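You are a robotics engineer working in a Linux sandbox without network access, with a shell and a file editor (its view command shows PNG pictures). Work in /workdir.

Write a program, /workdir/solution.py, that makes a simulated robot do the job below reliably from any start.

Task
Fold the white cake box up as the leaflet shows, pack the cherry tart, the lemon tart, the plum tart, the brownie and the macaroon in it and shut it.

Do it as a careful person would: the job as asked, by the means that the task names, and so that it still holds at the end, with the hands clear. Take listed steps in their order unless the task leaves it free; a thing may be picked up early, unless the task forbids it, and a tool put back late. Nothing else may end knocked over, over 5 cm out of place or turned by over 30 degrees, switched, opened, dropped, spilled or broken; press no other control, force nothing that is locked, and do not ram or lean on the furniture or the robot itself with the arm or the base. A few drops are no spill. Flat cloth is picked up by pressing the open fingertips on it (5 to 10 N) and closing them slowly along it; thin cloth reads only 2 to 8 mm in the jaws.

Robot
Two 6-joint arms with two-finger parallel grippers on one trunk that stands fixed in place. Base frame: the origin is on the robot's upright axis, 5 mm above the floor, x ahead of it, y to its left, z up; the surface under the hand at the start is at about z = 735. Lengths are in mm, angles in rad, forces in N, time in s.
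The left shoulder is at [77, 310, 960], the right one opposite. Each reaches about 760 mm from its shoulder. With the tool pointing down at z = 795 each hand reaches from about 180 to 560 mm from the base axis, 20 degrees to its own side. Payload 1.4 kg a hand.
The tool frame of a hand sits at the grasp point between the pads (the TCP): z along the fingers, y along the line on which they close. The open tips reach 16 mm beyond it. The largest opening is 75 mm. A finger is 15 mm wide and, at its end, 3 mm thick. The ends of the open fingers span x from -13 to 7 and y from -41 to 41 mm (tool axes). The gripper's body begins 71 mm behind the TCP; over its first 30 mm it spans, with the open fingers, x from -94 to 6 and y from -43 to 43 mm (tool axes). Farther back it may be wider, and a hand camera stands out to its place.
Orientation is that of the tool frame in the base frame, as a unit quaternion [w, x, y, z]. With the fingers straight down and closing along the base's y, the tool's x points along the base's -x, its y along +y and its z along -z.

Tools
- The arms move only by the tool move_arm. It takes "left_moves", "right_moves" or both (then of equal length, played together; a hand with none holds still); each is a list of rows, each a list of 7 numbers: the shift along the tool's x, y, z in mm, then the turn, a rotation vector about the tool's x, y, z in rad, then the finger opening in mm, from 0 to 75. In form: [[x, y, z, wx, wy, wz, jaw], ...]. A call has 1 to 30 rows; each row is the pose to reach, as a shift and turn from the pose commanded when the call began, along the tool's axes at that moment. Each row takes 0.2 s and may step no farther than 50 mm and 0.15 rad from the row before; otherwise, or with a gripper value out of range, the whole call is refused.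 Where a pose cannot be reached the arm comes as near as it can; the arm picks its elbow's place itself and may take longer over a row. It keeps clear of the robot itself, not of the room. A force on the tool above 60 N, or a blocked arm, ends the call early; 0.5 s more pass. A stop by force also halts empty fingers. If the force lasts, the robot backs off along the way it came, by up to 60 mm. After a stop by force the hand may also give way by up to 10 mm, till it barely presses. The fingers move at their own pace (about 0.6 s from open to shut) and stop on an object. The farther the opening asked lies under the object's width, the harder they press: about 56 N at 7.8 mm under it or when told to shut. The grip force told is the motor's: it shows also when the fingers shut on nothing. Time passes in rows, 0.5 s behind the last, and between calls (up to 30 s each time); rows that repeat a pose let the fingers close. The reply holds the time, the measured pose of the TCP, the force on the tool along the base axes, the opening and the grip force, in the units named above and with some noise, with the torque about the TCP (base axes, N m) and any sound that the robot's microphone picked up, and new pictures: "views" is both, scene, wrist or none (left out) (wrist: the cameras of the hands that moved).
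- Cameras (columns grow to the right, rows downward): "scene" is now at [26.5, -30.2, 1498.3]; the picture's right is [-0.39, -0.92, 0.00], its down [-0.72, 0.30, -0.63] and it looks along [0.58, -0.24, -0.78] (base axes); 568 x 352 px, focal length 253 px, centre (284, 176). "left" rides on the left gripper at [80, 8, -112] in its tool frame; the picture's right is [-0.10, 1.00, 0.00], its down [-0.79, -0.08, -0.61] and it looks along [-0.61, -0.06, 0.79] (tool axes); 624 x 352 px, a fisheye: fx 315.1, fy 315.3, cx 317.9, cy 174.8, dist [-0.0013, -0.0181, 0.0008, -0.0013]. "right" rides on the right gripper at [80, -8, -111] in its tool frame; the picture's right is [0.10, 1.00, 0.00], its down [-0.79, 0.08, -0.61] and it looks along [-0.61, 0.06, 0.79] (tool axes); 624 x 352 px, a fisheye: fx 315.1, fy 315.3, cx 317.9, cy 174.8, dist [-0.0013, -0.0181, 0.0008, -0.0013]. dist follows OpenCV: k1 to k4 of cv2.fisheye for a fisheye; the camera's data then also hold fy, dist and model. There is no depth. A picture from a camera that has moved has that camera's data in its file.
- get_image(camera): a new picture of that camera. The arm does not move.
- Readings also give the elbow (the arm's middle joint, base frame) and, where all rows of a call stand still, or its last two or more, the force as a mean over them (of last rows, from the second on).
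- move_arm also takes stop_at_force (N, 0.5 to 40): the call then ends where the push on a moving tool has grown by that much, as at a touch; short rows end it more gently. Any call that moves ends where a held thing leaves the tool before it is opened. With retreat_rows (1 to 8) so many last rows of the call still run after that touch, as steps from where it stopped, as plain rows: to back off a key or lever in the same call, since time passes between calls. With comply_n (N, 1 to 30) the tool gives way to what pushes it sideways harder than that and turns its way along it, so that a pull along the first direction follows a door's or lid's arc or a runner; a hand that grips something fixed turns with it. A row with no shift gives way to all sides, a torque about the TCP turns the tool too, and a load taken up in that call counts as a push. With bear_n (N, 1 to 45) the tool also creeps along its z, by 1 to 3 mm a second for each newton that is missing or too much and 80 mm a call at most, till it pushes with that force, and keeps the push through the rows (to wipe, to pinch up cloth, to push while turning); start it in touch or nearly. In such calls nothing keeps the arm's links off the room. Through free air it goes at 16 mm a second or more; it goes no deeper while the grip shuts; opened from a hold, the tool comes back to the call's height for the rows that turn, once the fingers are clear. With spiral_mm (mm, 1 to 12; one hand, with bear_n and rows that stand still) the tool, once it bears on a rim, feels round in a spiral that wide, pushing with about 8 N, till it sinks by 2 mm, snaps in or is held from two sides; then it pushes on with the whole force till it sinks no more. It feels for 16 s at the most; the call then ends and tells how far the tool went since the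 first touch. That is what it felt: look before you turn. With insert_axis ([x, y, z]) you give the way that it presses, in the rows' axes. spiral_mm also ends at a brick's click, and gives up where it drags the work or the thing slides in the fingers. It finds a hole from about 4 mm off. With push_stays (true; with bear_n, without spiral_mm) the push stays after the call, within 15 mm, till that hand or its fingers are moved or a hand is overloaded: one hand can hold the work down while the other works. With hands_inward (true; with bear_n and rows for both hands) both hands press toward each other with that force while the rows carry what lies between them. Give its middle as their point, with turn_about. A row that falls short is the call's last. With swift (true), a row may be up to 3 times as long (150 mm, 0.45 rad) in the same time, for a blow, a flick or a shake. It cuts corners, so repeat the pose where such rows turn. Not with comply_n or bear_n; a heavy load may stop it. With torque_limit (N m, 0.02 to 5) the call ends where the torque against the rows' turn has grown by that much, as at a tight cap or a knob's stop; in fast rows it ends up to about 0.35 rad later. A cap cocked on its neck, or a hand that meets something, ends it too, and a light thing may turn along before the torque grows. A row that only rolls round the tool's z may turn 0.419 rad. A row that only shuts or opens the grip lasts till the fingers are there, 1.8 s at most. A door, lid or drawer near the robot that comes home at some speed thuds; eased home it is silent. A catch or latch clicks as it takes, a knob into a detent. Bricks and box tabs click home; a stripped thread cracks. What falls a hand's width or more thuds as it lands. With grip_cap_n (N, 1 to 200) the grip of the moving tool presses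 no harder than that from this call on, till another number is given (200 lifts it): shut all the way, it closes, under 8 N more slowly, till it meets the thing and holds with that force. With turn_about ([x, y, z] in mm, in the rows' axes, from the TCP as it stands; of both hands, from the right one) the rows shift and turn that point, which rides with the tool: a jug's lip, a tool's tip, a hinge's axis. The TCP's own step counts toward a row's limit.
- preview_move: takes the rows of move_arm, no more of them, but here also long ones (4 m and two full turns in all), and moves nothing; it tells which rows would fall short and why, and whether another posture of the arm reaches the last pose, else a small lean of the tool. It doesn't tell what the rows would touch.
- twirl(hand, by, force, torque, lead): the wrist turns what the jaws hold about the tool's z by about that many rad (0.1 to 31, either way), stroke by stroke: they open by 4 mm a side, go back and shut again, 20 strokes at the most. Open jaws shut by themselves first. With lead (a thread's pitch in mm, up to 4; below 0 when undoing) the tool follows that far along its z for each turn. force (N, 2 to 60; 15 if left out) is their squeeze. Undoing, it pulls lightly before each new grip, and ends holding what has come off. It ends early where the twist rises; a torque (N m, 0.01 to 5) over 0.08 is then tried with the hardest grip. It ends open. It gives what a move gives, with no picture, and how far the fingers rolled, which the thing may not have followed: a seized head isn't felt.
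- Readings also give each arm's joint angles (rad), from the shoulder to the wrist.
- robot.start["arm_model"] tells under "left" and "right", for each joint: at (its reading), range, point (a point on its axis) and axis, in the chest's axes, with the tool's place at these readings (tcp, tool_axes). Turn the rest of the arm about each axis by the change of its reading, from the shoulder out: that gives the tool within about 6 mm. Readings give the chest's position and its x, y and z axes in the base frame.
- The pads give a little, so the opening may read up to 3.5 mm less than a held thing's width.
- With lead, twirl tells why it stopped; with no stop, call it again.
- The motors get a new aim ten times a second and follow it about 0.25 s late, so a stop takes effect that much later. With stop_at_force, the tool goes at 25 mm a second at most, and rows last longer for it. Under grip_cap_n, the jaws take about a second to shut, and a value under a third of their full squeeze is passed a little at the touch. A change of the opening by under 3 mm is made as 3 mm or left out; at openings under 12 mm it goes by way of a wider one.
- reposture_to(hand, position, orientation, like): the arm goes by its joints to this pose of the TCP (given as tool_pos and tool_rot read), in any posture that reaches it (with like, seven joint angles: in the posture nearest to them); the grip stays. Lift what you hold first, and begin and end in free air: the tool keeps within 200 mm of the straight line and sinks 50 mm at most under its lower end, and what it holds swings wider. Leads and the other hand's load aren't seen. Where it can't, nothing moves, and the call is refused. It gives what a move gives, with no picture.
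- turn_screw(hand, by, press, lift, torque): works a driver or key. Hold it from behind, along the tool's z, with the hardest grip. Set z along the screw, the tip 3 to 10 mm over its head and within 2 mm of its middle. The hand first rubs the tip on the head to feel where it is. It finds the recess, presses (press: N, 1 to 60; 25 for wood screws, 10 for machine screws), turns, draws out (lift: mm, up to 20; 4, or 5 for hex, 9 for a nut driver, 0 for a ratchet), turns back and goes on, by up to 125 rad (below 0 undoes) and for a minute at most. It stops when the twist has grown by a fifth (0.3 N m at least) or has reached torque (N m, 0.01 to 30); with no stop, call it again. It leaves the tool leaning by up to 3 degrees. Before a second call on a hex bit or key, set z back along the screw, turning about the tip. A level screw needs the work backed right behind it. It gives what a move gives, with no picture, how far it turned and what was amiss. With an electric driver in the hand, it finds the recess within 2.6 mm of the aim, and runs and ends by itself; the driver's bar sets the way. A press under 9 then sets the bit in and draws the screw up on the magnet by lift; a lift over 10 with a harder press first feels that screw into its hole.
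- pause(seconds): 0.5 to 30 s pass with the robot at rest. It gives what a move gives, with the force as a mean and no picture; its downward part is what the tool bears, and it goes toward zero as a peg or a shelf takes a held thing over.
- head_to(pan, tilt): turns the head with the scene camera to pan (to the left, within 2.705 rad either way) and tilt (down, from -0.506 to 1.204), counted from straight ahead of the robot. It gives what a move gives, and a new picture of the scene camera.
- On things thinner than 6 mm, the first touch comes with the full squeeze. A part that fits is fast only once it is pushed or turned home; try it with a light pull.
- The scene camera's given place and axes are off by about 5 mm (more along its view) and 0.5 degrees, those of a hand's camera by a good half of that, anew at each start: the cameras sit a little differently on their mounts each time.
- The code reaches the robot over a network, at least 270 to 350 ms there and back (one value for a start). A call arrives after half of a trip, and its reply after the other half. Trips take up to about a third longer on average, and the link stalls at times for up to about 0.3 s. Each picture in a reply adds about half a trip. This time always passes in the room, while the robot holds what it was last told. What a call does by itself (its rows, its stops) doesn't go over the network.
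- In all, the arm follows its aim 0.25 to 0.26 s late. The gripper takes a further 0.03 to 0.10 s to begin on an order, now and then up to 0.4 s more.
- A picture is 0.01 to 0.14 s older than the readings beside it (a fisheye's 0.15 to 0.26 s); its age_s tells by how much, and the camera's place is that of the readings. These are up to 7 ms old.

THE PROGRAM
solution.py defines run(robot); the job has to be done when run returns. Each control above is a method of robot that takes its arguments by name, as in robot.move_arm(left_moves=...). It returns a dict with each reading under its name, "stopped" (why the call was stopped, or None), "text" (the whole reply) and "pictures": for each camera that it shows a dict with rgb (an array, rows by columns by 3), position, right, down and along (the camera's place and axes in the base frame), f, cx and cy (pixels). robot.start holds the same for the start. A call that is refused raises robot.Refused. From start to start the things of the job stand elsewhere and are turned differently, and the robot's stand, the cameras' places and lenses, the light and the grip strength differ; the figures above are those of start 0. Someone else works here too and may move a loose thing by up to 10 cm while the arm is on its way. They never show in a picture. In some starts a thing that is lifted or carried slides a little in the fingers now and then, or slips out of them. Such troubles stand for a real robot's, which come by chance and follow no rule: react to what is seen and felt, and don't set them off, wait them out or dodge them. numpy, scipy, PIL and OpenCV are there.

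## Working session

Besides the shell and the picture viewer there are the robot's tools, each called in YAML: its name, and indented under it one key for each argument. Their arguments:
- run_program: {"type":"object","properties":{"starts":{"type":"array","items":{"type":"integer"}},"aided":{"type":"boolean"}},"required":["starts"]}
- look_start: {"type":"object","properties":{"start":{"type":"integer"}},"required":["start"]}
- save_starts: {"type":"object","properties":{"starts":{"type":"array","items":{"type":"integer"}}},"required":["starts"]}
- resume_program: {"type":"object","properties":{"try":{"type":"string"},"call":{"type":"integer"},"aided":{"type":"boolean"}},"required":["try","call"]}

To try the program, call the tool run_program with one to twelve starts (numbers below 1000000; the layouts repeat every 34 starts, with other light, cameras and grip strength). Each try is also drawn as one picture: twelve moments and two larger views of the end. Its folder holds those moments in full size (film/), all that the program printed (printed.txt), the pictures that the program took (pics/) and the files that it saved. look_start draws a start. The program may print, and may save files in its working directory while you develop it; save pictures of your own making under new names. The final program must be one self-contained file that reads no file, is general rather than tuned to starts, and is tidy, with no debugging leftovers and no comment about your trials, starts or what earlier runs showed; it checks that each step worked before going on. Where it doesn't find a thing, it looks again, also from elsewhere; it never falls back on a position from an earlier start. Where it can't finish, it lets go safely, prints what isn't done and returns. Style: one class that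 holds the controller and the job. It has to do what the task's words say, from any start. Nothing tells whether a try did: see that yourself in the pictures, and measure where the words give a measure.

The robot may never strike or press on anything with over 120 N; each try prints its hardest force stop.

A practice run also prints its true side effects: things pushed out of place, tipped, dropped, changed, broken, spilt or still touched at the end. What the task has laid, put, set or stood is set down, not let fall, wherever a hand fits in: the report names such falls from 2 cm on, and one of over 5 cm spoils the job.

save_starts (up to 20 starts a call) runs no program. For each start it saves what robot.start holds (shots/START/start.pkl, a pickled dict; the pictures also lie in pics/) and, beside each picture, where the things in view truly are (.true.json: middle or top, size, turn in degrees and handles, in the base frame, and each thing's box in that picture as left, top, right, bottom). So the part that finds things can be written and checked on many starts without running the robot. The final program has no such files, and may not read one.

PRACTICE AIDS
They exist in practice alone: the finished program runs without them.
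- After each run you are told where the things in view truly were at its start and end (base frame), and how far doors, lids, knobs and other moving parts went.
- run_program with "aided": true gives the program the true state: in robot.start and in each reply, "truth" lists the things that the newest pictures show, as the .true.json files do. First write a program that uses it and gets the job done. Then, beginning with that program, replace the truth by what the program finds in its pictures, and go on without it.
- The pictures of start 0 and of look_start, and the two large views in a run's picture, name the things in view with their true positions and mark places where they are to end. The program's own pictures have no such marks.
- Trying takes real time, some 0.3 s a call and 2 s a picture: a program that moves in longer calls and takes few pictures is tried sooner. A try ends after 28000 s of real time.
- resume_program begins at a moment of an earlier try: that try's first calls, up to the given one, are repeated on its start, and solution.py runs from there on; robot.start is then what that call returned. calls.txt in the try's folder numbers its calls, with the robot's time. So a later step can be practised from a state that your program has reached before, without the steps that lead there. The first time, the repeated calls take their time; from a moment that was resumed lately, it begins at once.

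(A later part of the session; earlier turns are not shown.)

View /tmp/a.png

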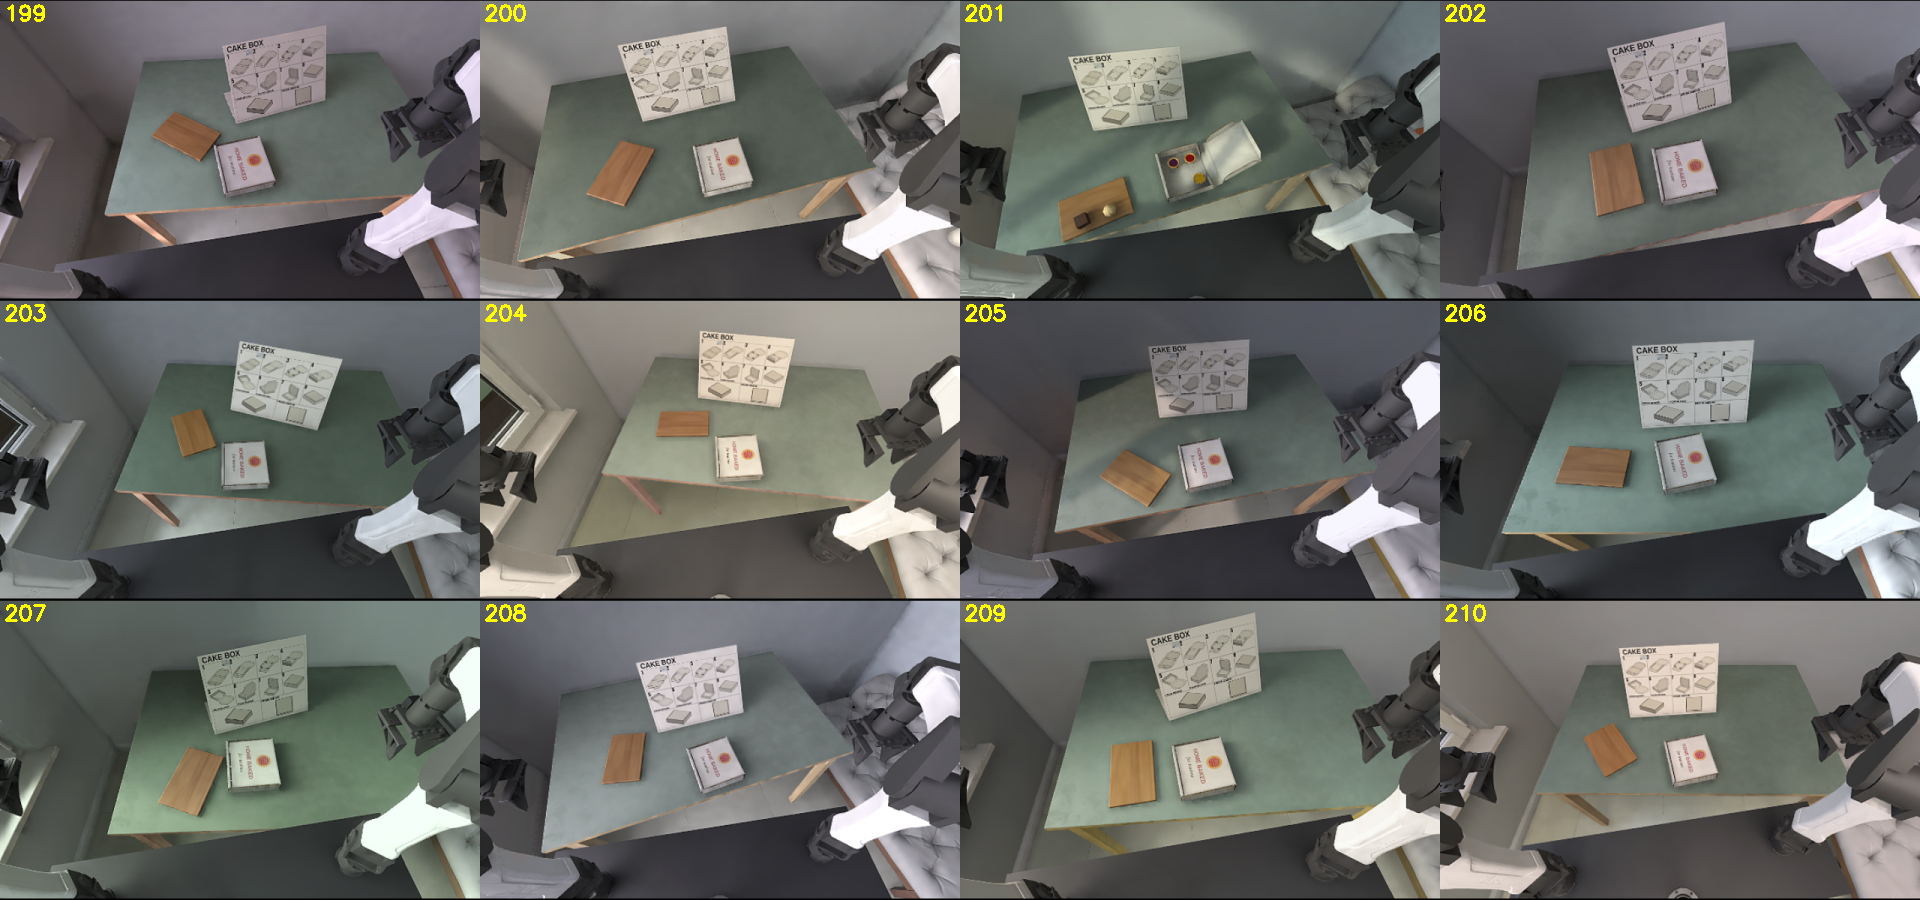

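View /tmp/b.png

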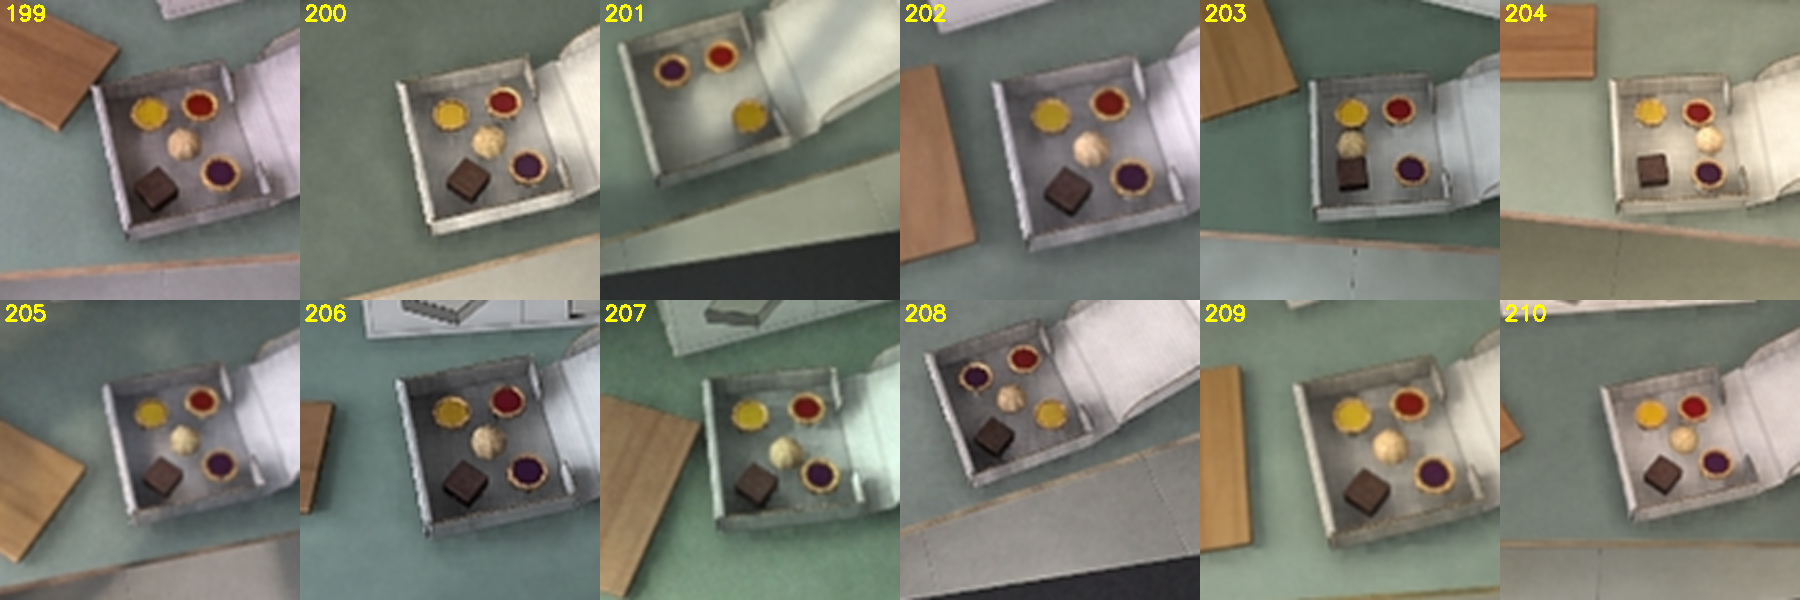

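```bash
cd /workdir && cat dev/p3_survey.py; sed -n 1,95p dev/p5_plan.py; sed -n 1,30p dev/fake.py | cut -c1-260; ls runs/193_start201/pics | grep png | head -8 | tr '\n' ' '; ls runs/193_start201/pics | grep png | tail -14 | tr '\n' ' '; ls shots | tr '\n' ' ' | cut -c1-400; ls -d runs/*_start{31,65,99,133,167} | tail -12 | tr '\n' ' '
```

```text
    def calibrate(self, hand):
        """Learns a hand's true pose from two or more looks at the box, before that hand first works."""
        if hand in self.calibrated:
            return
        brightest = self.robot.start['pictures'][hand]['rgb']
        spot = min(apply(self.box(), [[0, -110, 0], [0, 0, 0]]), key=lambda point: np.linalg.norm(point - PARKED[hand].pose[:3, 3]))
        looks = [(205, (0, 40, -40, 80, -80)), (260, (70, -70, 40, -40, 0)), (190, (-30, 30, 0)), (200, (30, 60, -60, 0))]
        for count, (distance, rolls) in enumerate(looks):
            vantage, mount = self.vantage(hand, spot, distance, rolls), self.mount[hand]
            self.park(OTHER[hand])
            reply = self.travel(hand, vantage, 75., hold=2, views='both')
            brightest = np.maximum(brightest, reply['pictures'][hand]['rgb'])
            found = self.find_fingertips(hand, {**reply['pictures'][hand], 'rgb': brightest})
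            self.see(reply)
            self.learn_white(self.views({hand: reply['pictures'][hand]})[0])
            if count and found and np.linalg.norm(self.mount[hand] - mount) < 5:
                break
        self.calibrated.add(hand)

    def call_up(self, hand):
        """Gets a hand ready to work alone."""
        self.calibrate(hand)
        self.park(OTHER[hand])

    # ------------------------------------------------------------------ the table and what is on it

    def from_above(self, view, places, height):
        """A picture's colours at places on a level plane, and which of the places it shows."""
        name, picture, _, mask = view
        local = apply(inverse(self.camera(name, picture)), np.dstack([places, np.full(places.shape[:2], height)]))
        pixels = project(picture, local)
        shown = np.all((pixels > 1) & (pixels < np.array(mask.shape[::-1]) - 2), -1) & (unit(local)[..., 2] > .5)
        return sample(picture['rgb'].astype(np.float32), pixels), shown & (sample(mask, pixels) == 0)

    def likely_states(self, view, yaws, reach=np.inf, skip=()):
        """For each yaw the state within reach in which the box's outline best matches the scene's edges, the best first.

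        The outline is matched layer by layer, each against the picture as seen from above at that height.
        """
        @cache
        def slopes(height):
            rgb, shown = self.from_above(view, GRID, self.x[2] + height)
            slope = np.dstack(np.gradient(2 * np.log(rgb + 6) @ GREEN - self.whiteness({'rgb': rgb}))) * shown[..., None]
            return cv2.GaussianBlur(slope / np.maximum(np.linalg.norm(slope, axis=2, keepdims=True), .05), (0, 0), 1.)

        possible, found = (np.minimum(self.table, self.free) > 20) & (np.linalg.norm(GRID - self.x[:2], axis=2) < reach), []
        for yaw in yaws:
            x, match = self.x.copy(), 0.
            x[5] = yaw
            eye, level = apply(inverse(self.box(x)), view[1]['position']), self.box(x)[:2, :3].T
            index, points, normals, tangents = self.visible_rims(eye, x)
            layers = CARD + 45 * np.round(points[:, 2] / 45)
            spots, out, along = ((eye + (own - eye) * ((eye[2] - layers) / (eye[2] - own[:, 2]))[:, None]) @ level
                                 for own in (points, points + normals, points + tangents))
            across = (along - spots)[:, ::-1] * [1, -1]
            across *= (np.sign((across * (out - spots)).sum(1)) / (1 + 2 * np.isin(index, skip)))[:, None]
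            for height in set(layers):
                kernel, own = np.zeros((201, 201, 2), np.float32), layers == height
                np.add.at(kernel, tuple(np.clip(np.round(spots[own] / CELL + 100), 0, 200).astype(int).T), across[own])
                match += sum(cv2.filter2D(slopes(height)[..., i], -1, kernel[..., i], borderType=cv2.BORDER_CONSTANT) for i in (0, 1))
            x[:2] = GRID[possible][match[possible].argmax()]
            found.append((match[possible].max() / len(points), x))
        return [x for _, x in sorted(found, key=lambda item: -item[0])]

    def map_table(self, view):
        """Finds the table's top, the pastry board and whatever else stands on the table."""
        rgb, shown = self.from_above(view, GRID, self.x[2])
        blank = np.zeros(shown.shape, bool)
        blank[tuple(np.clip(cells(self.box_points())[:, ::-1].round(), 0, np.array(blank.shape) - 1).astype(int).T)] = True
        blank = grown(blank, 3)
        tint = np.log(cv2.GaussianBlur(rgb, (0, 0), .8) + 6)
        tint -= np.median(tint[blank & shown], 0)
        greenness = tint @ GREEN
        greenness /= np.percentile(greenness[grown(blank, 8) & ~blank & shown], 65)
        bare = opened((greenness > .5) & shown, 2)
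        bare &= largest_patch(grown(bare, 2) | blank)
        top = convex(bare)
        board = convex(largest_patch(opened((tint[..., 0] - tint[..., 1] > .15) & top, 2)))
        if not board.any():
            raise Trouble('the pastry board is not to be seen')
        doubtful = shown & ~blank & ~grown(board, 3) & (GRID[..., 0] < self.x[0])
        top &= beyond_edge(top * np.where(doubtful, np.clip(greenness - .65, -.25, .25), .05))
        standing = opened(top & shown & ~bare & ~blank & ~grown(board, 3), 6)
        self.board, self.table, self.free = board, depth(top), depth(~board & ~standing & (GRID[..., 0] > 130))
        foot = GRID[standing & grown(~standing, 1) & (GRID[..., 0] < 850)][::4]
        leaning_back = [[*place + .35 * z * unit(place), self.x[2] + z] for place in foot for z in range(10, 280, 30)]
        self.scenery = {'standing': np.reshape(leaning_back, (-1, 3)),
                        'board': np.insert(GRID[::3, ::3][board[::3, ::3]], 2, self.x[2] + 36, 1)}

    def survey(self):
        """Parks the arms, finds the flat blank and maps the table, turning the head if need be."""
        self.move(speed=250, **{hand: [Way(self.forward(hand, q)[0], 75.) for q in np.linspace(
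            self.joints(hand), self.solve(hand, PARKED[hand].pose), 12)] for hand in HANDS})
        for pan in (-.15, -.5, .25, -.15):
            self.park(*HANDS)
            views = self.views(self.call('head_to', pan=pan, tilt=1.)['pictures'])
            self.loosen(100, 45)
            x, P, tally = self.fit(views, self.likely_states(views[0], np.radians(np.arange(0, 360, 3)))[0], (12, 9, 6, 6))
            if self.sound(tally):
                self.x, self.P = x, P
                with suppress(Trouble):
                    return self.take_stock(views[0])
        raise Trouble('the flat box and the pastries are not to be seen')

    def take_stock(self, view):
        """Maps the table and finds the pastries; the map is made anew once a hand has seen how high the table is."""
        self.map_table(view)
        self.calibrate('right')
        self.map_table(view)
        self.learn_white(view)
        self.find_pastries(view)
        with suppress(Trouble):
            self.calibrate('left')

    # ------------------------------------------------------------------ moving the box to where the arms reach

    @staticmethod
    def laid(places, points):
        """Points of the box frame, seen from above, for each place (x, y, yaw) of the box."""
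        spots = (places[:, 0] + 1j * places[:, 1])[:, None] + np.exp(1j * places[:, 2:]) * (points[:, 0] + 1j * points[:, 1])
        return np.dstack([spots.real, spots.imag])

    def footing(self, places):
        """For places of the box: how far it keeps from other things, and how far its floor and all of it are on the table."""
        points = apply(inverse(self.box()), self.box_points())[:, :2]
        hull = points[ConvexHull(points).vertices]
        outline = cells(self.laid(places, finer([*hull, hull[0]], 6)))
        floor = cells(self.laid(places, np.array(PANELS['floor'][3])))
        return sample(self.free, outline).min(1), sample(self.table, floor).min(1), sample(self.table, outline).min(1)

    def juts_out(self):
        """Whether the box has slid too far over the table's edge."""
        return self.footing(self.x[None, PLACE])[1][0] < -45

    def slide_path(self, target):
        """Places along the shortest clear way for the box to the target; None if there is none."""
        middle = apply(inverse(self.box()), self.box_points()).mean(0, keepdims=True)
        ends = np.array([self.x[PLACE], target])
        ends[:, :2] = self.laid(ends, middle)[:, 0]
        turn, paths = wrapped(target[2] - self.x[5]), []
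        for by in [turn] + [turn - 2 * np.pi * np.sign(turn)] * int(abs(turn) > 2):
            ends[1, 2] = ends[0, 2] + by
            for dx, dy, share in product(range(-120, 121, 30), range(-120, 121, 30), (.5, .1, .9)):
                via = np.array([*ends[:, :2].mean(0) + [dx, dy], ends[0, 2] + by * share])
                paths.append(finer([ends[0], via, ends[1]], 6 + int(4 * abs(turn))))
        paths = np.array(sorted(paths, key=lambda path: np.linalg.norm(np.diff(path, axis=0) * [1, 1, 150], axis=1).sum()))
        places = paths.reshape(-1, 3)
        places[:, :2] = self.laid(places, -middle)[:, 0]
        free, floor, _ = (part.reshape(len(paths), -1) for part in self.footing(places))
        clear = (free.min(1) > min(free[0, 0] - 1, 12)) & (floor.min(1) > min(floor[0, 0] - 1, -60))
        return places.reshape(paths.shape)[clear.argmax()] if clear.any() else None

    def pinching(self, grip, place, height=18, jaw=0):
        """The jaws round a wall of the box, if that lay at the place."""
        name, stance, tilt = grip
        x = self.x.copy()
        x[PLACE] = place
        return self.fingertip(self.box(x) @ inverse(self.box()) @ self.crease(name), stance,
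                              polar(height, 90 - tilt) + [-3.4 if name == 'front' else 1, 0], tilt, jaw)

    def slide_grip(self, path):
        """The wall, stance and tilt by which the box gets farthest along a path, and that part of the path."""
        points, best = self.obstacles(box=False), (1, None)
        own = self.box_points()
        at_first = np.vstack([points, own[own[:, 2] > self.x[2] + 75], self.contents()])
        walls = [name for name in ('sideR', 'sideL', 'front') if self.angle(name) > 70]
        tilts = (0,) if 'front' in walls else (0, 20)
        for tilt, stance, name in product(tilts, self.stances(('right', 'left'), (0, 35, -35), (0, 15, 28)), walls):
            at = partial(self.pinching, (name, stance, tilt))
            if self.room(stance.hand, [at(path[0], z, 44) for z in (18, 70)], at_first) > 3:
                count = 0
                while count < len(path) and self.room(stance.hand, [at(path[count], z) for z in (18, 70)], points) > 3:
                    count += 1
                best = max(best, (count, (name, stance, tilt)), key=lambda item: item[0])
                if count == len(path):
                    break
        return best[1], path[:best[0]]

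    def slide(self, target):
        """Takes the box by a standing wall and slides it to a place, with new grips as they are needed."""
        for _ in range(6):
            if np.linalg.norm(target[:2] - self.x[:2]) < 8 and abs(wrapped(target[2] - self.x[5])) < .05:
                return
            path = self.slide_path(target)
            grip, path = (None, None) if path is None else self.slide_grip(path)
            if grip is None:
                break
            hand, at = grip[1].hand, partial(self.pinching, grip)
            self.call_up(hand)
            self.hover(hand, lambda: at(self.x[PLACE], 70, 44))
            if np.linalg.norm(path[0, :2] - self.x[:2]) > 10:
                continue
            here, there = self.x[PLACE], path[-1]
            self.move(**{hand: [at(here, 70, 44), at(here, 18, 44), at(here)]}, speed=80, hold=9, grip=25)
            if self.reading[hand + '_gripper_width'] > 14:
                raise Trouble('the jaws did not close on the wall')
            self.move(**{hand: [at(place) for place in path[1:]]}, speed=70, hold=2)
            self.x[PLACE] = there
            self.see(self.move(**{hand: [at(there, 18, 44)] * 3 + [at(there, 70, 44)]}, speed=80, hold=2, grip=200, views='both'))
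        raise Trouble('the box cannot be slid to where the arms reach it')

    def draw(self, spots, shift, points, press=12.):
        """Presses the tip of a shut hand on one of the spots that spots() gives, draws it along and takes pictures."""
        def ways(option):
            index, hand, lean = option
            spot = spots()[index] + .1 * lean * UP
            R, force, pull = self.downward(hand, spot, lean=lean), -press * UP, press / 3 * unit(shift)

"""kinematic stand-in for the robot, to catch slips in the code before a real try"""
import sys,pickle,copy; sys.path.insert(0,'/workdir'); sys.path.insert(0,'/workdir/dev')
import numpy as np, json, os
import solution as S
import glob
def scene_reply(n):
    f=f'/workdir/shots/{n%34}/parked.pkl'
    if not os.path.exists(f):
        for g in sorted(glob.glob('/workdir/runs/0[5-9]*/log.pkl')+glob.glob('/workdir/runs/[1-9]*/log.pkl')):
            if int(g.split('start')[1].split('/')[0])%34==n%34:
                r=[r for k,r,e in pickle.load(open(g,'rb')) if k=='head_to']
                if r: pickle.dump(r[0],open(f,'wb')); break
    return pickle.load(open(f,'rb'))
class FDev(S.Dev):
    def calibrate(s,h): pass
class Fake:
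    Dev=FDev
    def head_to(s,**k): return {**s.rep(),'pictures':scene_reply(s.n)['pictures']}
    get_image=head_to
    class Refused(Exception): pass
    fake=True
    def __init__(s,n):
        s.n=n; n%=34; s.cap={}
        s.start=pickle.load(open(f'/workdir/shots/{n}/start.pkl','rb'))
        s.start['truth']=[t for c in('scene','left','right') for t in json.load(open(f'/workdir/shots/{n}/pics/000_{c}.true.json'))['things']]
        s.r={k:v for k,v in s.start.items() if k!='pictures'}; s.k=S.CakeBoxPacker(s); s.T={h:s.k.forward(h,s.k.aim[h])[0] for h in S.HANDS}; s.a=dict(s.k.aim); s.r['t']=0.
        if hasattr(S,'STATE'):
            import base64,zlib; st=pickle.loads(zlib.decompress(base64.b64decode(S.STATE))); s.r=dict(st['reading'],text='',stopped=None); s.T={h:s.k.forward(h,st['aim'][h])[0] for h in S.HANDS}; s.a=dict(st['aim'])
    def rep(s): return {**s.r,'pictures':{}}
    def move_arm(s,views=None,**kw):
000_left.png 000_right.png 000_scene.png 003_scene.png 004_right.png 004_scene.png 005_right.png 005_scene.png 300_left.png 301_left.png 307_left.png 307_scene.png 309_left.png 312_scene.png 313_right.png 313_scene.png 315_scene.png 316_left.png 316_scene.png 318_scene.png 319_right.png 319_scene.png 0 1 10 1001 1002 1003 1004 1005 1006 1007 1008 1009 1010 1011 1012 1013 1014 1015 1016 11 12 13 14 15 16 160 161 166 168 17 18 19 2 20 21 22 23 24 25 26 27 28 29 3 30 31 32 33 4 5 6 7 8 9 
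runs/112_start31 runs/113_start31 runs/114_start31 runs/115_start31 runs/116_start31 runs/117_start31 runs/120_start31 runs/128_start31 runs/143_start31 runs/168_start133 runs/176_start167 runs/178_start133 ls: cannot access 'runs/*_start65': No such file or directory
ls: cannot access 'runs/*_start99': No such file or directory
```

```bash
cd /workdir && sed -n 135,208p dev/p5_plan.py; cat > /tmp/t201.py <<'P'
import sys,json,pickle; sys.path.insert(0,'/workdir/dev')
import numpy as np, cv2
from final_3 import *
np.set_printoptions(precision=1,suppress=True,linewidth=200)
def pic(n):
    d=json.load(open(f'/workdir/runs/193_start201/pics/{n}.json')); d['rgb']=cv2.imread(f'/workdir/runs/193_start201/pics/{n}.png')[...,::-1].copy(); return d
class R: start=pickle.load(open('/workdir/shots/31/start.pkl','rb'))
def make(C=CakeBoxPacker):
    s=C(R)
    for h in HANDS:
        q=s.solve(h,PARKED[h].pose); s.reading[h+'_joint angles']=np.insert(q,2,0); s.reading[h+'_tool_pos']=PARKED[h].pose[:3,3]; s.aim[h]=q; s.goal[h]=PARKED[h]
    s.x[2]=731.5; s.P[2,2]=1
    v=s.views({'scene':pic('003_scene')}); s.loosen(100,45)
    s.x,s.P,t=s.fit(v,s.likely_states(v[0],np.radians(np.arange(180,210,3)))[0],(12,9,6,6))
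    s.map_table(v[0]); s.learn_white(v[0]); s.find_pastries(v[0])
    s.x[PLACE]=393,-10,np.radians(191)
    s.loosen(sideR=(90,1),sideL=(90,1),fearR=(90,1),fearL=(90,1),bearR=(94,1),bearL=(94,1),front=(90,1),top=(90,1),inner=(90,1),back=(33,1),flap=(61,1),wingR=(90,1),wingL=(90,1))
    s.rims=s.rim_points(True); r={'pictures':{'scene':pic('312_scene')}}; s.see(r); s.find_pastries(s.views(r['pictures'])[0])
    return s
if __name__=='__main__':
    s=make(); print(s.x[:6],s.loose,list(s.packed)); st=s.scenery['standing']; print(st.min(0),st.max(0))
    print(s.pack_stances('brownie'),s.pack_stances('macaroon'))
    place=s.loose['brownie']
    pts=np.vstack([s.box_points(),s.pastry_points('macaroon',s.loose['macaroon'])])
    for pitch in (-15,-5,5,15,25,35,44):
        print(pitch,[(round(g.heading),round(s.grasp_room('left',g,64,pts,s.x[2]),1),[round(s.ease('left',s.gripping(g,z,64))) for z in (0,55)],[round(s.off_trunk('left',s.gripping(g,z,64))) for z in (0,55)]) for g in [Grasp(*place[:3],place[3]+t,pitch,0,11) for t in (0,90,180,270)]])
P
python3 /tmp/t201.py; grep -h "PACK THE" runs/143_start31/notes.txt runs/168_start133/notes.txt | cut -c1-200
```

```text
            return np.insert(line[cdist(line, points).min(1) > 12][:1], 2, self.x[2], 1)

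        start = self.x[PLACE]
        for spots, idle in ((on_card, 0), (behind_edge, 8)):
            if (self.x[PLACE] - start) @ shift < shift @ shift / 3:
                reply = self.draw(spots, shift + idle * unit(shift), self.obstacles())
                self.x[PLACE] += shift
                self.loosen(20, 8)
                self.see(reply)

    def drag(self, step):
        """Draws the box to a place near by where the step has room, if there is one."""
        shifts = np.array([shift for shift in product(range(-180, 121, 15), range(-240, 241, 15), [0]) if any(shift)])
        shifts = shifts[np.argsort(np.linalg.norm(shifts, axis=1) + np.linalg.norm(self.x[PLACE] + shifts - WORKPLACE, axis=1) / 2)]
        places = self.x[PLACE] + shifts
        free, floor, _ = self.footing(np.vstack([places + 10 * unit(shifts), self.x[PLACE]]))
        best, shift = 0, None
        for i in np.flatnonzero((free > min(free[-1] - 1, 12))[:-1] & (floor[:-1] > 15)):
            merit = self.prospects(places[i], [step])
            if merit > best + .03:
                best, shift = merit, shifts[i] + 10 * unit(shifts[i])
            if best > 1.3:
                break
        if shift is not None:
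            self.draw_box(shift)

    def prospects(self, place, steps):
        """For how many of the steps in a row there is room to spare with the box at a place; the fraction tells how much."""
        saved, rooms, count = self.x, [], 0
        self.x = saved.copy()
        self.x[PLACE] = place
        for step in steps:
            rooms.append(step.plan()[0])
            if rooms[-1] < ENOUGH + 5:
                break
            count += 1
        self.x = saved
        return count + min(AMPLE, *rooms[:count or 1]) / AMPLE / 2

    def best_place(self, steps, needed, margin=8):
        """A free place for the box at which the most steps can be done; None if the first can be done nowhere.

        Unless a place is needed, only a few are tried. The floor keeps a margin to the table's edge, or juts out if it has to.
        """
        shifts = np.array(list(product(range(-75, 136, 15), range(-225, 126, 25), np.radians(range(-40, 41, 8)))))
        places = WORKPLACE + shifts
        free, floor, whole = self.footing(places)
        cost = ((shifts / [30, 60, .22]) ** 2).sum(1) + np.clip(20 - whole, 0, 60) / 12
        places = places[[i for i in np.argsort(cost) if free[i] > 18 and floor[i] > margin]]
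        best, few = (0, None), [*places[:24], *places[24:300:8], *places[300::25]]
        for count, place in enumerate([*few, *places[24:]]):
            if best[0] > len(steps) or count >= len(few) and (best[0] > 1 or not needed):
                break
            merit = self.prospects(place, steps)
            if merit > best[0] and self.slide_path(place) is not None:
                best = (merit, place)
        return best[1] if best[0] > 1 or margin < 0 else self.best_place(steps, needed, -30)

    def make_room(self, steps):
        """Moves the box if the first of the steps lacks room. Returns how the hands stand for that step."""
        room, choice = steps[0].plan()
        if room < ENOUGH or self.juts_out():
            if self.slide_grip([self.x[PLACE]] * 2)[0] is None or self.failures == 2:
                self.drag(steps[0])
            elif (place := self.best_place(steps, room < 0 or self.juts_out())) is not None:
                self.slide(place)
            room, choice = steps[0].plan()
        if room < 0:
            raise Trouble('the arms do not reach')
        return choice

    def room_for(self, plan, *arguments):
        """Makes room for a part of a step."""
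        return self.make_room([Step('', [], partial(plan, *arguments), None)])
[398.7  -3.6 731.6   0.   -0.    3.3] {'brownie': array([259.5, 351.7, 743.6, -44.5]), 'macaroon': array([286.5, 269.5, 743.6,   0. ])} ['cherry tart', 'lemon tart', 'plum tart']
[667.1 -31.6 741.6] [921.6 480.4 981.6]
(np.float64(-0.6983749722526342), None) (np.float64(27.197079323228394), ('left', Grasp(x=np.float64(286.5), y=np.float64(269.5), z=np.float64(743.6121794342108), heading=np.float64(-60.0), pitch=25, short=0, waist=6), Grasp(x=np.float64(345.93902367129107), y=np.float64(17.034816224879457), z=np.float64(734.6108423317625), heading=np.float64(-90.0), pitch=25, short=0, waist=6)))
-15 [(-44, np.float64(26.2), [68, 68], [21, 28]), (46, np.float64(76.7), [68, 68], [22, 28]), (136, np.float64(-6.2), [68, 68], [-36, -36]), (226, -199.0, [-1000, -1000], [-1000, -1000])]
-5 [(-44, np.float64(20.9), [68, 68], [6, 16]), (46, np.float64(23.8), [68, 68], [7, 16]), (136, np.float64(-4.9), [59, 59], [-30, -30]), (226, -199.0, [-1000, -1000], [-1000, -1000])]
5 [(-44, np.float64(-0.9), [68, 68], [-10, 0]), (46, np.float64(-0.7), [68, 68], [-8, 0]), (136, np.float64(-3.3), [12, 12], [-22, -22]), (226, -199.0, [-1000, -1000], [-1000, -1000])]
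15 [(-44, np.float64(-3.9), [68, 68], [-24, -18]), (46, np.float64(-3.6), [68, 68], [-23, -18]), (136, -199.0, [-1000, -1000], [-11, -11]), (226, -199.0, [-1000, -1000], [-1000, -1000])]
25 [(-44, np.float64(-5.7), [68, 68], [-33, -28]), (46, np.float64(-5.9), [55, 68], [-35, -26]), (136, -199.0, [-1000, -1000], [-1000, -1000]), (226, -199.0, [-1000, -1000], [-1000, -1000])]
35 [(-44, np.float64(-5.8), [68, 68], [-34, -34]), (46, np.float64(-7.7), [15, 49], [-43, -39]), (136, -199.0, [-1000, -1000], [-1000, -1000]), (226, -199.0, [-1000, -1000], [-1000, -1000])]
44 [(-44, np.float64(-5.7), [68, 68], [-33, -33]), (46, -199.0, [-1000, 17], [-48, -48]), (136, -199.0, [-1000, -1000], [-1000, -1000]), (226, -199.0, [-1000, -1000], [-1000, -1000])]
239 PACK THE CHERRY TART (left (332 403 758 15 25 0 10) (465 -113 731 -45 25 0 10)) room 22 cpu 0
250 PACK THE LEMON TART (left (332 334 740 0 25 0 10) (458 -46 731 -60 25 0 10)) room 24 cpu 0
263 PACK THE PLUM TART (left (357 258 740 -15 25 0 10) (369 -124 731 -30 25 0 10)) room 21 cpu 0
273 PACK THE BROWNIE (left (248 352 740 -58 5 0 11) (367 -53 731 -45 5 0 11)) room 8 cpu 0
285 PACK THE MACAROON (left (276 270 739 -60 25 0 6) (413 -84 730 0 25 0 6)) room 18 cpu 3
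```

```bash
cd /workdir && python3 - <<'P'
import sys; sys.path.insert(0,'dev')
from ed import sub
f='dev/p6_pack.py'
sub(f,"grasp.waist + grasp.pitch / 12 + height","grasp.waist + abs(grasp.pitch) / 12 + height")
sub(f,"product((25, 35, 15, 44, 5), [0])","product((25, 35, 15, 44, 5, -5, -13), [0])")
P
dev/fin.sh; cp solution.py dev/final_4.py; diff dev/final_3.py dev/final_4.py
sed -i 's/from final_3 import/from final_4 import/' /tmp/t201.py
cat > /tmp/t_near.py <<'P'
import sys,time; sys.path.insert(0,'/tmp')
from t201 import *
s=make(); r,c=s.pack_stances('brownie'); print('201:',round(r),c[0],c[1].heading,c[1].pitch,c[2].heading)
hand,start,end=c
for z in (50,30):
    above=s.gripping(start,z,64); print(' route',len(s.route(hand,above.pose,64)),'pastry in tool frame',apply(inverse(above.pose),np.add(start[:3],[0,0,24])))
half=int(sys.argv[1]); packed=dict(s.packed); s.board[:]=False; s.scenery['standing']=np.zeros((0,3)); s.x[PLACE]=420,-85,np.radians(184)
for n in range(half,34,2):
    T={t['name']:t for cam in('scene','left','right') for t in json.load(open(f'/workdir/shots/{n}/pics/000_{cam}.true.json'))['things']}
    kinds=[k for k in PASTRIES if k in T]; out=[]
    for i,k in enumerate(kinds):
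        if T[k]['centre'][0]<345:
            for d in (-7,5):
                s.x[2]=T[k]['foot_top_z'][0]-BOARD
                s.loose={e:np.array([T[e]['centre'][0]+d,T[e]['centre'][1],s.x[2]+BOARD,T[e]['yaw']*(e=='brownie')]) for e in kinds[i:]}
                s.packed={e:packed[e] for e in kinds[:i] if e in packed}
                r,c=s.pack_stances(k); out.append(f"{k[:3]}@{T[k]['centre'][0]+d:.0f},{T[k]['centre'][1]:.0f}:{r:.0f}/p{c and c[1].pitch}")
    if out or len(kinds)<5: print(n,len(kinds),*out,flush=True)
P
export OMP_NUM_THREADS=1 OPENBLAS_NUM_THREADS=1; (timeout 100 python3 /tmp/t_near.py 0 > /tmp/n0.txt 2>&1 &  timeout 100 python3 /tmp/t_near.py 1 > /tmp/n1.txt 2>&1; wait); cat /tmp/n0.txt; tail -n +4 /tmp/n1.txt
```

```text
2396 lines; longest 141 False
python3.13: No module named pyflakes
5c4265afc40bfda3800e6cbe9c377704  solution.py
2008c2008
<         point = np.add(grasp[:3], [*polar(-grasp.short, grasp.heading), grasp.waist + grasp.pitch / 12 + height])
---
>         point = np.add(grasp[:3], [*polar(-grasp.short, grasp.heading), grasp.waist + abs(grasp.pitch) / 12 + height])
2070c2070
<         least, option = self.roomiest([*product(hands, product((25, 35, 15, 44, 5), [0])),
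---
>         least, option = self.roomiest([*product(hands, product((25, 35, 15, 44, 5, -5, -13), [0])),
201: 24 left 45.55 -5 -45.0
 route 16 pastry in tool frame [-2.8  0.  48.3]
 route 16 pastry in tool frame [-1.   0.  28.4]
12 5 mac@307,208:22/p25 mac@319,208:23/p35
22 5 plu@275,326:22/p25 plu@287,326:21/p25 mac@330,387:22/p25 mac@342,387:22/p25
24 5 che@319,176:22/p35 che@331,176:22/p35 lem@317,256:21/p25 lem@329,256:21/p25 plu@315,336:21/p25 plu@327,336:20/p35
28 5 che@307,300:22/p35 che@319,300:22/p35 bro@318,218:28/p25 bro@330,218:24/p25
13 5 che@293,186:22/p35 che@305,186:22/p35 lem@321,261:21/p25 lem@333,261:21/p25
31 5 che@310,404:21/p35 che@322,404:22/p35 lem@332,327:21/p25 lem@344,327:21/p25 bro@248,349:19/p5 bro@260,349:22/p25 mac@273,262:22/p25 mac@285,262:22/p25
```

run_program:
  starts: [201,235,211,212,213,214,215,216,217,218,219,220]

```text
start 201: the simulator could not run this start; take another

start 235: the simulator could not run this start; take another

start 211: the simulator could not run this start; take another

start 212: the simulator could not run this start; take another

start 213: the simulator could not run this start; take another

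start 214: the simulator could not run this start; take another

start 215: the simulator could not run this start; take another

start 216: the simulator could not run this start; take another

start 217: the simulator could not run this start; take another

start 218: the simulator could not run this start; take another

start 219: the simulator could not run this start; take another

start 220: the simulator could not run this start; take another
```

```bash
cd /workdir && md5sum solution.py dev/final_3.py dev/final_4.py && python3 -c "import solution; print('import ok')"; ls -d runs/19[4-9]* 2>/dev/null | head -3; ls -la runs/194_start201 2>/dev/null; df -h /workdir /tmp | cat; du -sh runs; free -m; ps aux --sort=-%cpu | head -4 | cut -c1-150
```

```text
5c4265afc40bfda3800e6cbe9c377704  solution.py
3fa887b57fbfded71fddd157e6e31a3b  dev/final_3.py
5c4265afc40bfda3800e6cbe9c377704  dev/final_4.py
import ok
runs/194_start201
runs/194_start211
runs/194_start212
total 164
drwxr-xr-x   4 agent agent   4096 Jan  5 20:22 .
drwxr-xr-x 485 agent agent  20480 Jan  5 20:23 ..
drwxr-xr-x   2 agent agent   4096 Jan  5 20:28 .link
drwxr-xr-x   2 agent agent   4096 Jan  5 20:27 pics
-rw-r--r--   1 agent agent      0 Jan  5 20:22 printed.txt
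-rw-r--r--   1 agent agent 133505 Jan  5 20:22 solution.py
Filesystem      Size  Used Avail Use% Mounted on
/dev/vda        252G  7.2G   74G   9% /
/dev/vda        252G  7.2G   74G   9% /
5.5G	runs
               total        used        free      shared  buff/cache   available
Mem:            3983         381        3408          13         435        3602
Swap:              0           0           0
USER       PID %CPU %MEM    VSZ   RSS TTY      STAT START   TIME COMMAND
root         1  0.7  0.3  65484 13372 ?        S<Ll 18:39   0:46 /process_api --firecracker-init --addr 0.0.0.0:2024 --max-ws-buffer-size 32768 --bloc
root       448  0.3  0.0      0     0 ?        I    18:39   0:25 [kdamond.0]
```

run_program:
  starts: [269,303,221,222,223,224,225,226,227,228,229,230]

```text
start 269: the program ran to its end; ended at 1294 s after 335 calls; force stops 0; side effects: none; picture: runs/195_start269/film.png
truly, at the start (base frame, mm): white cake box middle [410.0, -6.0, 733.0], turned -164.0 degrees; cherry tart middle [317.0, 403.0, 754.0], turned 107.0 degrees; white cake box inside top [411.0, -7.0, 734.0], turned -164.0 degrees; lemon tart middle [339.0, 326.0, 754.0], turned 144.0 degrees; plum tart middle [361.0, 250.0, 754.0], turned -179.0 degrees; brownie middle [255.0, 349.0, 755.0], turned 115.0 degrees; macaroon middle [280.0, 262.0, 756.0], turned 107.0 degrees; white cake box right front ear middle [268.0, 67.0, 733.0], turned to 0.0 degrees (shut 90.0, open 0.0); white cake box right side middle [297.0, -38.0, 733.0], turned to 0.0 degrees (shut 90.0, open 0.0); cooling board middle [304.0, 316.0, 737.0], turned -163.0 degrees; white cake box front wall middle [381.0, 97.0, 733.0], turned to -0.0 degrees (shut 90.0, open 0.0); white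 cake box wall top middle [374.0, 120.0, 733.0], turned to -0.0 degrees (shut 90.0, open 0.0); white cake box inner wall middle [368.0, 143.0, 733.0], turned to 0.0 degrees (shut 90.0, open 0.0); white cake box right back ear middle [327.0, -140.0, 733.0], turned to 0.0 degrees (shut 90.0, open 0.0); white cake box back wall middle [440.0, -109.0, 733.0], turned to -0.0 degrees (shut 90.0, open 0.0); white cake box left front ear middle [493.0, 131.0, 733.0], turned to 0.0 degrees (shut 90.0, open 0.0)
truly, at the end (base frame, mm): white cake box middle [410.0, -33.0, 733.0], turned -179.0 degrees; white cake box inside top [410.0, -35.0, 734.0], turned -179.0 degrees; cooling board middle [304.0, 316.0, 737.0], turned -164.0 degrees
truly, parts that move: white cake box right front ear turns from 90 (shut) to 0 (open) degrees: 0 at the start, -24.7 to 145 on the way, 89.5 at the end; white cake box right side turns from 90 (shut) to 0 (open) degrees: 0 at the start, 0 to 145.1 on the way, 89.5 at the end; white cake box front wall turns from 90 (shut) to 0 (open) degrees: -0 at the start, -0.1 to 90.7 on the way, 89.3 at the end; white cake box wall top turns from 90 (shut) to 0 (open) degrees: -0 at the start, -0 to 116.2 on the way, 91 at the end; white cake box inner wall turns from 90 (shut) to 0 (open) degrees: 0 at the start, -1.1 to 108.4 on the way, 88.2 at the end; white cake box right back ear turns from 90 (shut) to 0 (open) degrees: 0 at the start, -24.6 to 172 on the way, 89.3 at the end; white cake box back wall turns from 90 (shut) to 0 (open) degrees: -0 at the start, -0.2 to 90.8 on the way, 87.4 at the end; white cake box left front ear turns from 90 (shut) to 0 (open) degrees: 0 at the start, -20.9 to 144 on the way, 89.5 at the end
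A try to fold the back wall up failed: a move fell short.
The box is folded, packed and shut.

start 303: the program ran to its end; ended at 1247 s after 324 calls; force stops 0; side effects: none; picture: runs/195_start303/film.png
truly, at the start (base frame, mm): white cake box middle [410.0, -6.0, 733.0], turned -164.0 degrees; cherry tart middle [317.0, 404.0, 754.0], turned 107.0 degrees; white cake box inside top [411.0, -7.0, 734.0], turned -164.0 degrees; lemon tart middle [339.0, 327.0, 754.0], turned 144.0 degrees; plum tart middle [361.0, 250.0, 754.0], turned -179.0 degrees; brownie middle [255.0, 349.0, 755.0], turned 115.0 degrees; macaroon middle [280.0, 262.0, 756.0], turned 107.0 degrees; white cake box right front ear middle [268.0, 67.0, 733.0], turned to 0.0 degrees (shut 90.0, open 0.0); white cake box right side middle [297.0, -38.0, 733.0], turned to 0.0 degrees (shut 90.0, open 0.0); cooling board middle [304.0, 316.0, 737.0], turned -163.0 degrees; white cake box front wall middle [381.0, 97.0, 733.0], turned to -0.0 degrees (shut 90.0, open 0.0); white cake box wall top middle [374.0, 120.0, 733.0], turned to -0.0 degrees (shut 90.0, open 0.0); white cake box inner wall middle [368.0, 143.0, 733.0], turned to 0.0 degrees (shut 90.0, open 0.0); white cake box right back ear middle [327.0, -140.0, 733.0], turned to 0.0 degrees (shut 90.0, open 0.0); white cake box back wall middle [440.0, -109.0, 733.0], turned to -0.0 degrees (shut 90.0, open 0.0); white cake box left front ear middle [493.0, 131.0, 733.0], turned to 0.0 degrees (shut 90.0, open 0.0)
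truly, at the end (base frame, mm): white cake box middle [413.0, -37.0, 733.0], turned 180.0 degrees; white cake box inside top [413.0, -38.0, 734.0], turned 180.0 degrees; cooling board middle [304.0, 316.0, 737.0], turned -164.0 degrees
truly, parts that move: white cake box right front ear turns from 90 (shut) to 0 (open) degrees: 0 at the start, -16.4 to 148.4 on the way, 89.5 at the end; white cake box right side turns from 90 (shut) to 0 (open) degrees: 0 at the start, 0 to 142.1 on the way, 89.5 at the end; white cake box front wall turns from 90 (shut) to 0 (open) degrees: -0 at the start, -0.1 to 90.9 on the way, 89.3 at the end; white cake box wall top turns from 90 (shut) to 0 (open) degrees: -0 at the start, -0 to 123.1 on the way, 91 at the end; white cake box inner wall turns from 90 (shut) to 0 (open) degrees: 0 at the start, -1.1 to 108.7 on the way, 88.1 at the end; white cake box right back ear turns from 90 (shut) to 0 (open) degrees: 0 at the start, -16.4 to 172 on the way, 89.3 at the end; white cake box back wall turns from 90 (shut) to 0 (open) degrees: -0 at the start, -0.2 to 90.8 on the way, 87.1 at the end; white cake box left front ear turns from 90 (shut) to 0 (open) degrees: 0 at the start, -13.2 to 147.6 on the way, 89.5 at the end
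A try to fold the back wall up failed: a move fell short.
The box is folded, packed and shut.

start 221: the program ran to its end; ended at 1477 s after 361 calls; force stops 1, the hardest at 62 N; side effects: cake board was pushed out of place; picture: runs/195_start221/film.png
truly, at the start (base frame, mm): white cake box middle [407.0, -139.0, 737.0], turned -177.0 degrees; cherry tart middle [449.0, 129.0, 758.0], turned -96.0 degrees; white cake box inside top [407.0, -141.0, 738.0], turned -177.0 degrees; lemon tart middle [458.0, 208.0, 758.0], turned -59.0 degrees; plum tart middle [467.0, 288.0, 758.0], turned -22.0 degrees; brownie middle [527.0, 156.0, 759.0], turned -88.0 degrees; macaroon middle [537.0, 245.0, 760.0], turned -96.0 degrees; white cake box right front ear middle [284.0, -37.0, 737.0], turned to 0.0 degrees (shut 90.0, open 0.0); white cake box right side middle [290.0, -146.0, 737.0], turned to 0.0 degrees (shut 90.0, open 0.0); white cake box front wall middle [401.0, -32.0, 737.0], turned to -0.0 degrees (shut 90.0, open 0.0); white cake box wall top middle [400.0, -9.0, 737.0], turned to -0.0 degrees (shut 90.0, open 0.0); white cake box inner wall middle [398.0, 15.0, 737.0], turned to 0.0 degrees (shut 90.0, open 0.0); white cake box right back ear middle [296.0, -252.0, 737.0], turned to 0.0 degrees (shut 90.0, open 0.0); white cake box back wall middle [413.0, -247.0, 737.0], turned to -0.0 degrees (shut 90.0, open 0.0); white cake box left front ear middle [518.0, -24.0, 737.0], turned to 0.0 degrees (shut 90.0, open 0.0); white cake box left side middle [524.0, -133.0, 737.0], turned to 0.0 degrees (shut 90.0, open 0.0)
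truly, at the end (base frame, mm): white cake box middle [339.0, 61.0, 737.0], turned -170.0 degrees; cherry tart middle [395.0, 11.0, 749.0], turned -125.0 degrees; white cake box inside top [339.0, 60.0, 738.0], turned -170.0 degrees; lemon tart middle [305.0, -4.0, 749.0], turned -148.0 degrees; plum tart middle [384.0, 56.0, 749.0], turned -88.0 degrees; brownie middle [282.0, 35.0, 750.0], turned -157.0 degrees; macaroon middle [351.0, 4.0, 751.0], turned -69.0 degrees; white cake box wall top middle [324.0, 144.0, 778.0], turned to 90.6 degrees (shut 90.0, open 0.0); white cake box lid flap middle [362.0, -72.0, 945.0], turned to -8.3 degrees (shut 90.0, open 0.0); cooling board middle [505.0, 270.0, 741.0], turned -19.0 degrees; white cake box front wall middle [323.0, 147.0, 757.0], turned to 89.3 degrees (shut 90.0, open 0.0); white cake box inner wall middle [325.0, 140.0, 758.0], turned to 88.4 degrees (shut 90.0, open 0.0); white cake box right lid wing middle [262.0, -62.0, 852.0], turned to 73.2 degrees (shut 90.0, open 0.0); white cake box lid middle [360.0, -60.0, 848.0], turned to 36.5 degrees (shut 90.0, open 0.0)
truly, parts that move: white cake box right front ear turns from 90 (shut) to 0 (open) degrees: 0 at the start, -15.9 to 145.9 on the way, 89.5 at the end; white cake box right side turns from 90 (shut) to 0 (open) degrees: 0 at the start, 0 to 141.6 on the way, 89 at the end; white cake box front wall turns from 90 (shut) to 0 (open) degrees: -0 at the start, -0 to 91 on the way, 89.3 at the end; white cake box wall top turns from 90 (shut) to 0 (open) degrees: -0 at the start, -0 to 123.8 on the way, 90.6 at the end; white cake box inner wall turns from 90 (shut) to 0 (open) degrees: 0 at the start, -1.2 to 109.8 on the way, 88.4 at the end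; white cake box right back ear turns from 90 (shut) to 0 (open) degrees: 0 at the start, -15.9 to 172 on the way, 89.3 at the end; white cake box back wall turns from 90 (shut) to 0 (open) degrees: -0 at the start, -0.4 to 91.4 on the way, 47.4 at the end; white cake box left front ear turns from 90 (shut) to 0 (open) degrees: 0 at the start, -12.8 to 145.5 on the way, 89.5 at the end
A try to shut the lid failed: the lid does not stay down.
A try to shut the lid failed: a move ended early (stopped in row 4 (right hand): the force on the tool passed its limit at 62 N (the readings are from after the stop); the commanded pose is now the measured one).
A try to shut the lid failed: the lid did not go right down.
A try to shut the lid failed: the lid did not go right down.
Not done: shut the lid.

start 222: the program ran to its end; ended at 1368 s after 333 calls; force stops 0; side effects: none; picture: runs/195_start222/film.png
truly, at the start (base frame, mm): white cake box middle [329.0, -169.0, 743.0], turned -171.0 degrees; cherry tart middle [475.0, 95.0, 765.0], turned -101.0 degrees; white cake box inside top [330.0, -171.0, 745.0], turned -171.0 degrees; lemon tart middle [491.0, 173.0, 765.0], turned -64.0 degrees; plum tart middle [508.0, 251.0, 765.0], turned -27.0 degrees; brownie middle [556.0, 115.0, 766.0], turned -93.0 degrees; macaroon middle [574.0, 203.0, 766.0], turned -101.0 degrees; white cake box front wall middle [312.0, -63.0, 743.0], turned to -0.0 degrees (shut 90.0, open 0.0); white cake box wall top middle [308.0, -40.0, 743.0], turned to -0.0 degrees (shut 90.0, open 0.0); white cake box right side middle [214.0, -188.0, 743.0], turned to 0.0 degrees (shut 90.0, open 0.0); white cake box inner wall middle [304.0, -17.0, 743.0],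 turned to 0.0 degrees (shut 90.0, open 0.0); white cake box right front ear middle [196.0, -81.0, 743.0], turned to -0.0 degrees (shut 90.0, open 0.0); white cake box left side middle [445.0, -150.0, 743.0], turned to 0.0 degrees (shut 90.0, open 0.0); white cake box back wall middle [347.0, -275.0, 743.0], turned to -0.0 degrees (shut 90.0, open 0.0); white cake box left front ear middle [427.0, -43.0, 743.0], turned to 0.0 degrees (shut 90.0, open 0.0); white cake box right back ear middle [232.0, -293.0, 743.0], turned to 0.0 degrees (shut 90.0, open 0.0)
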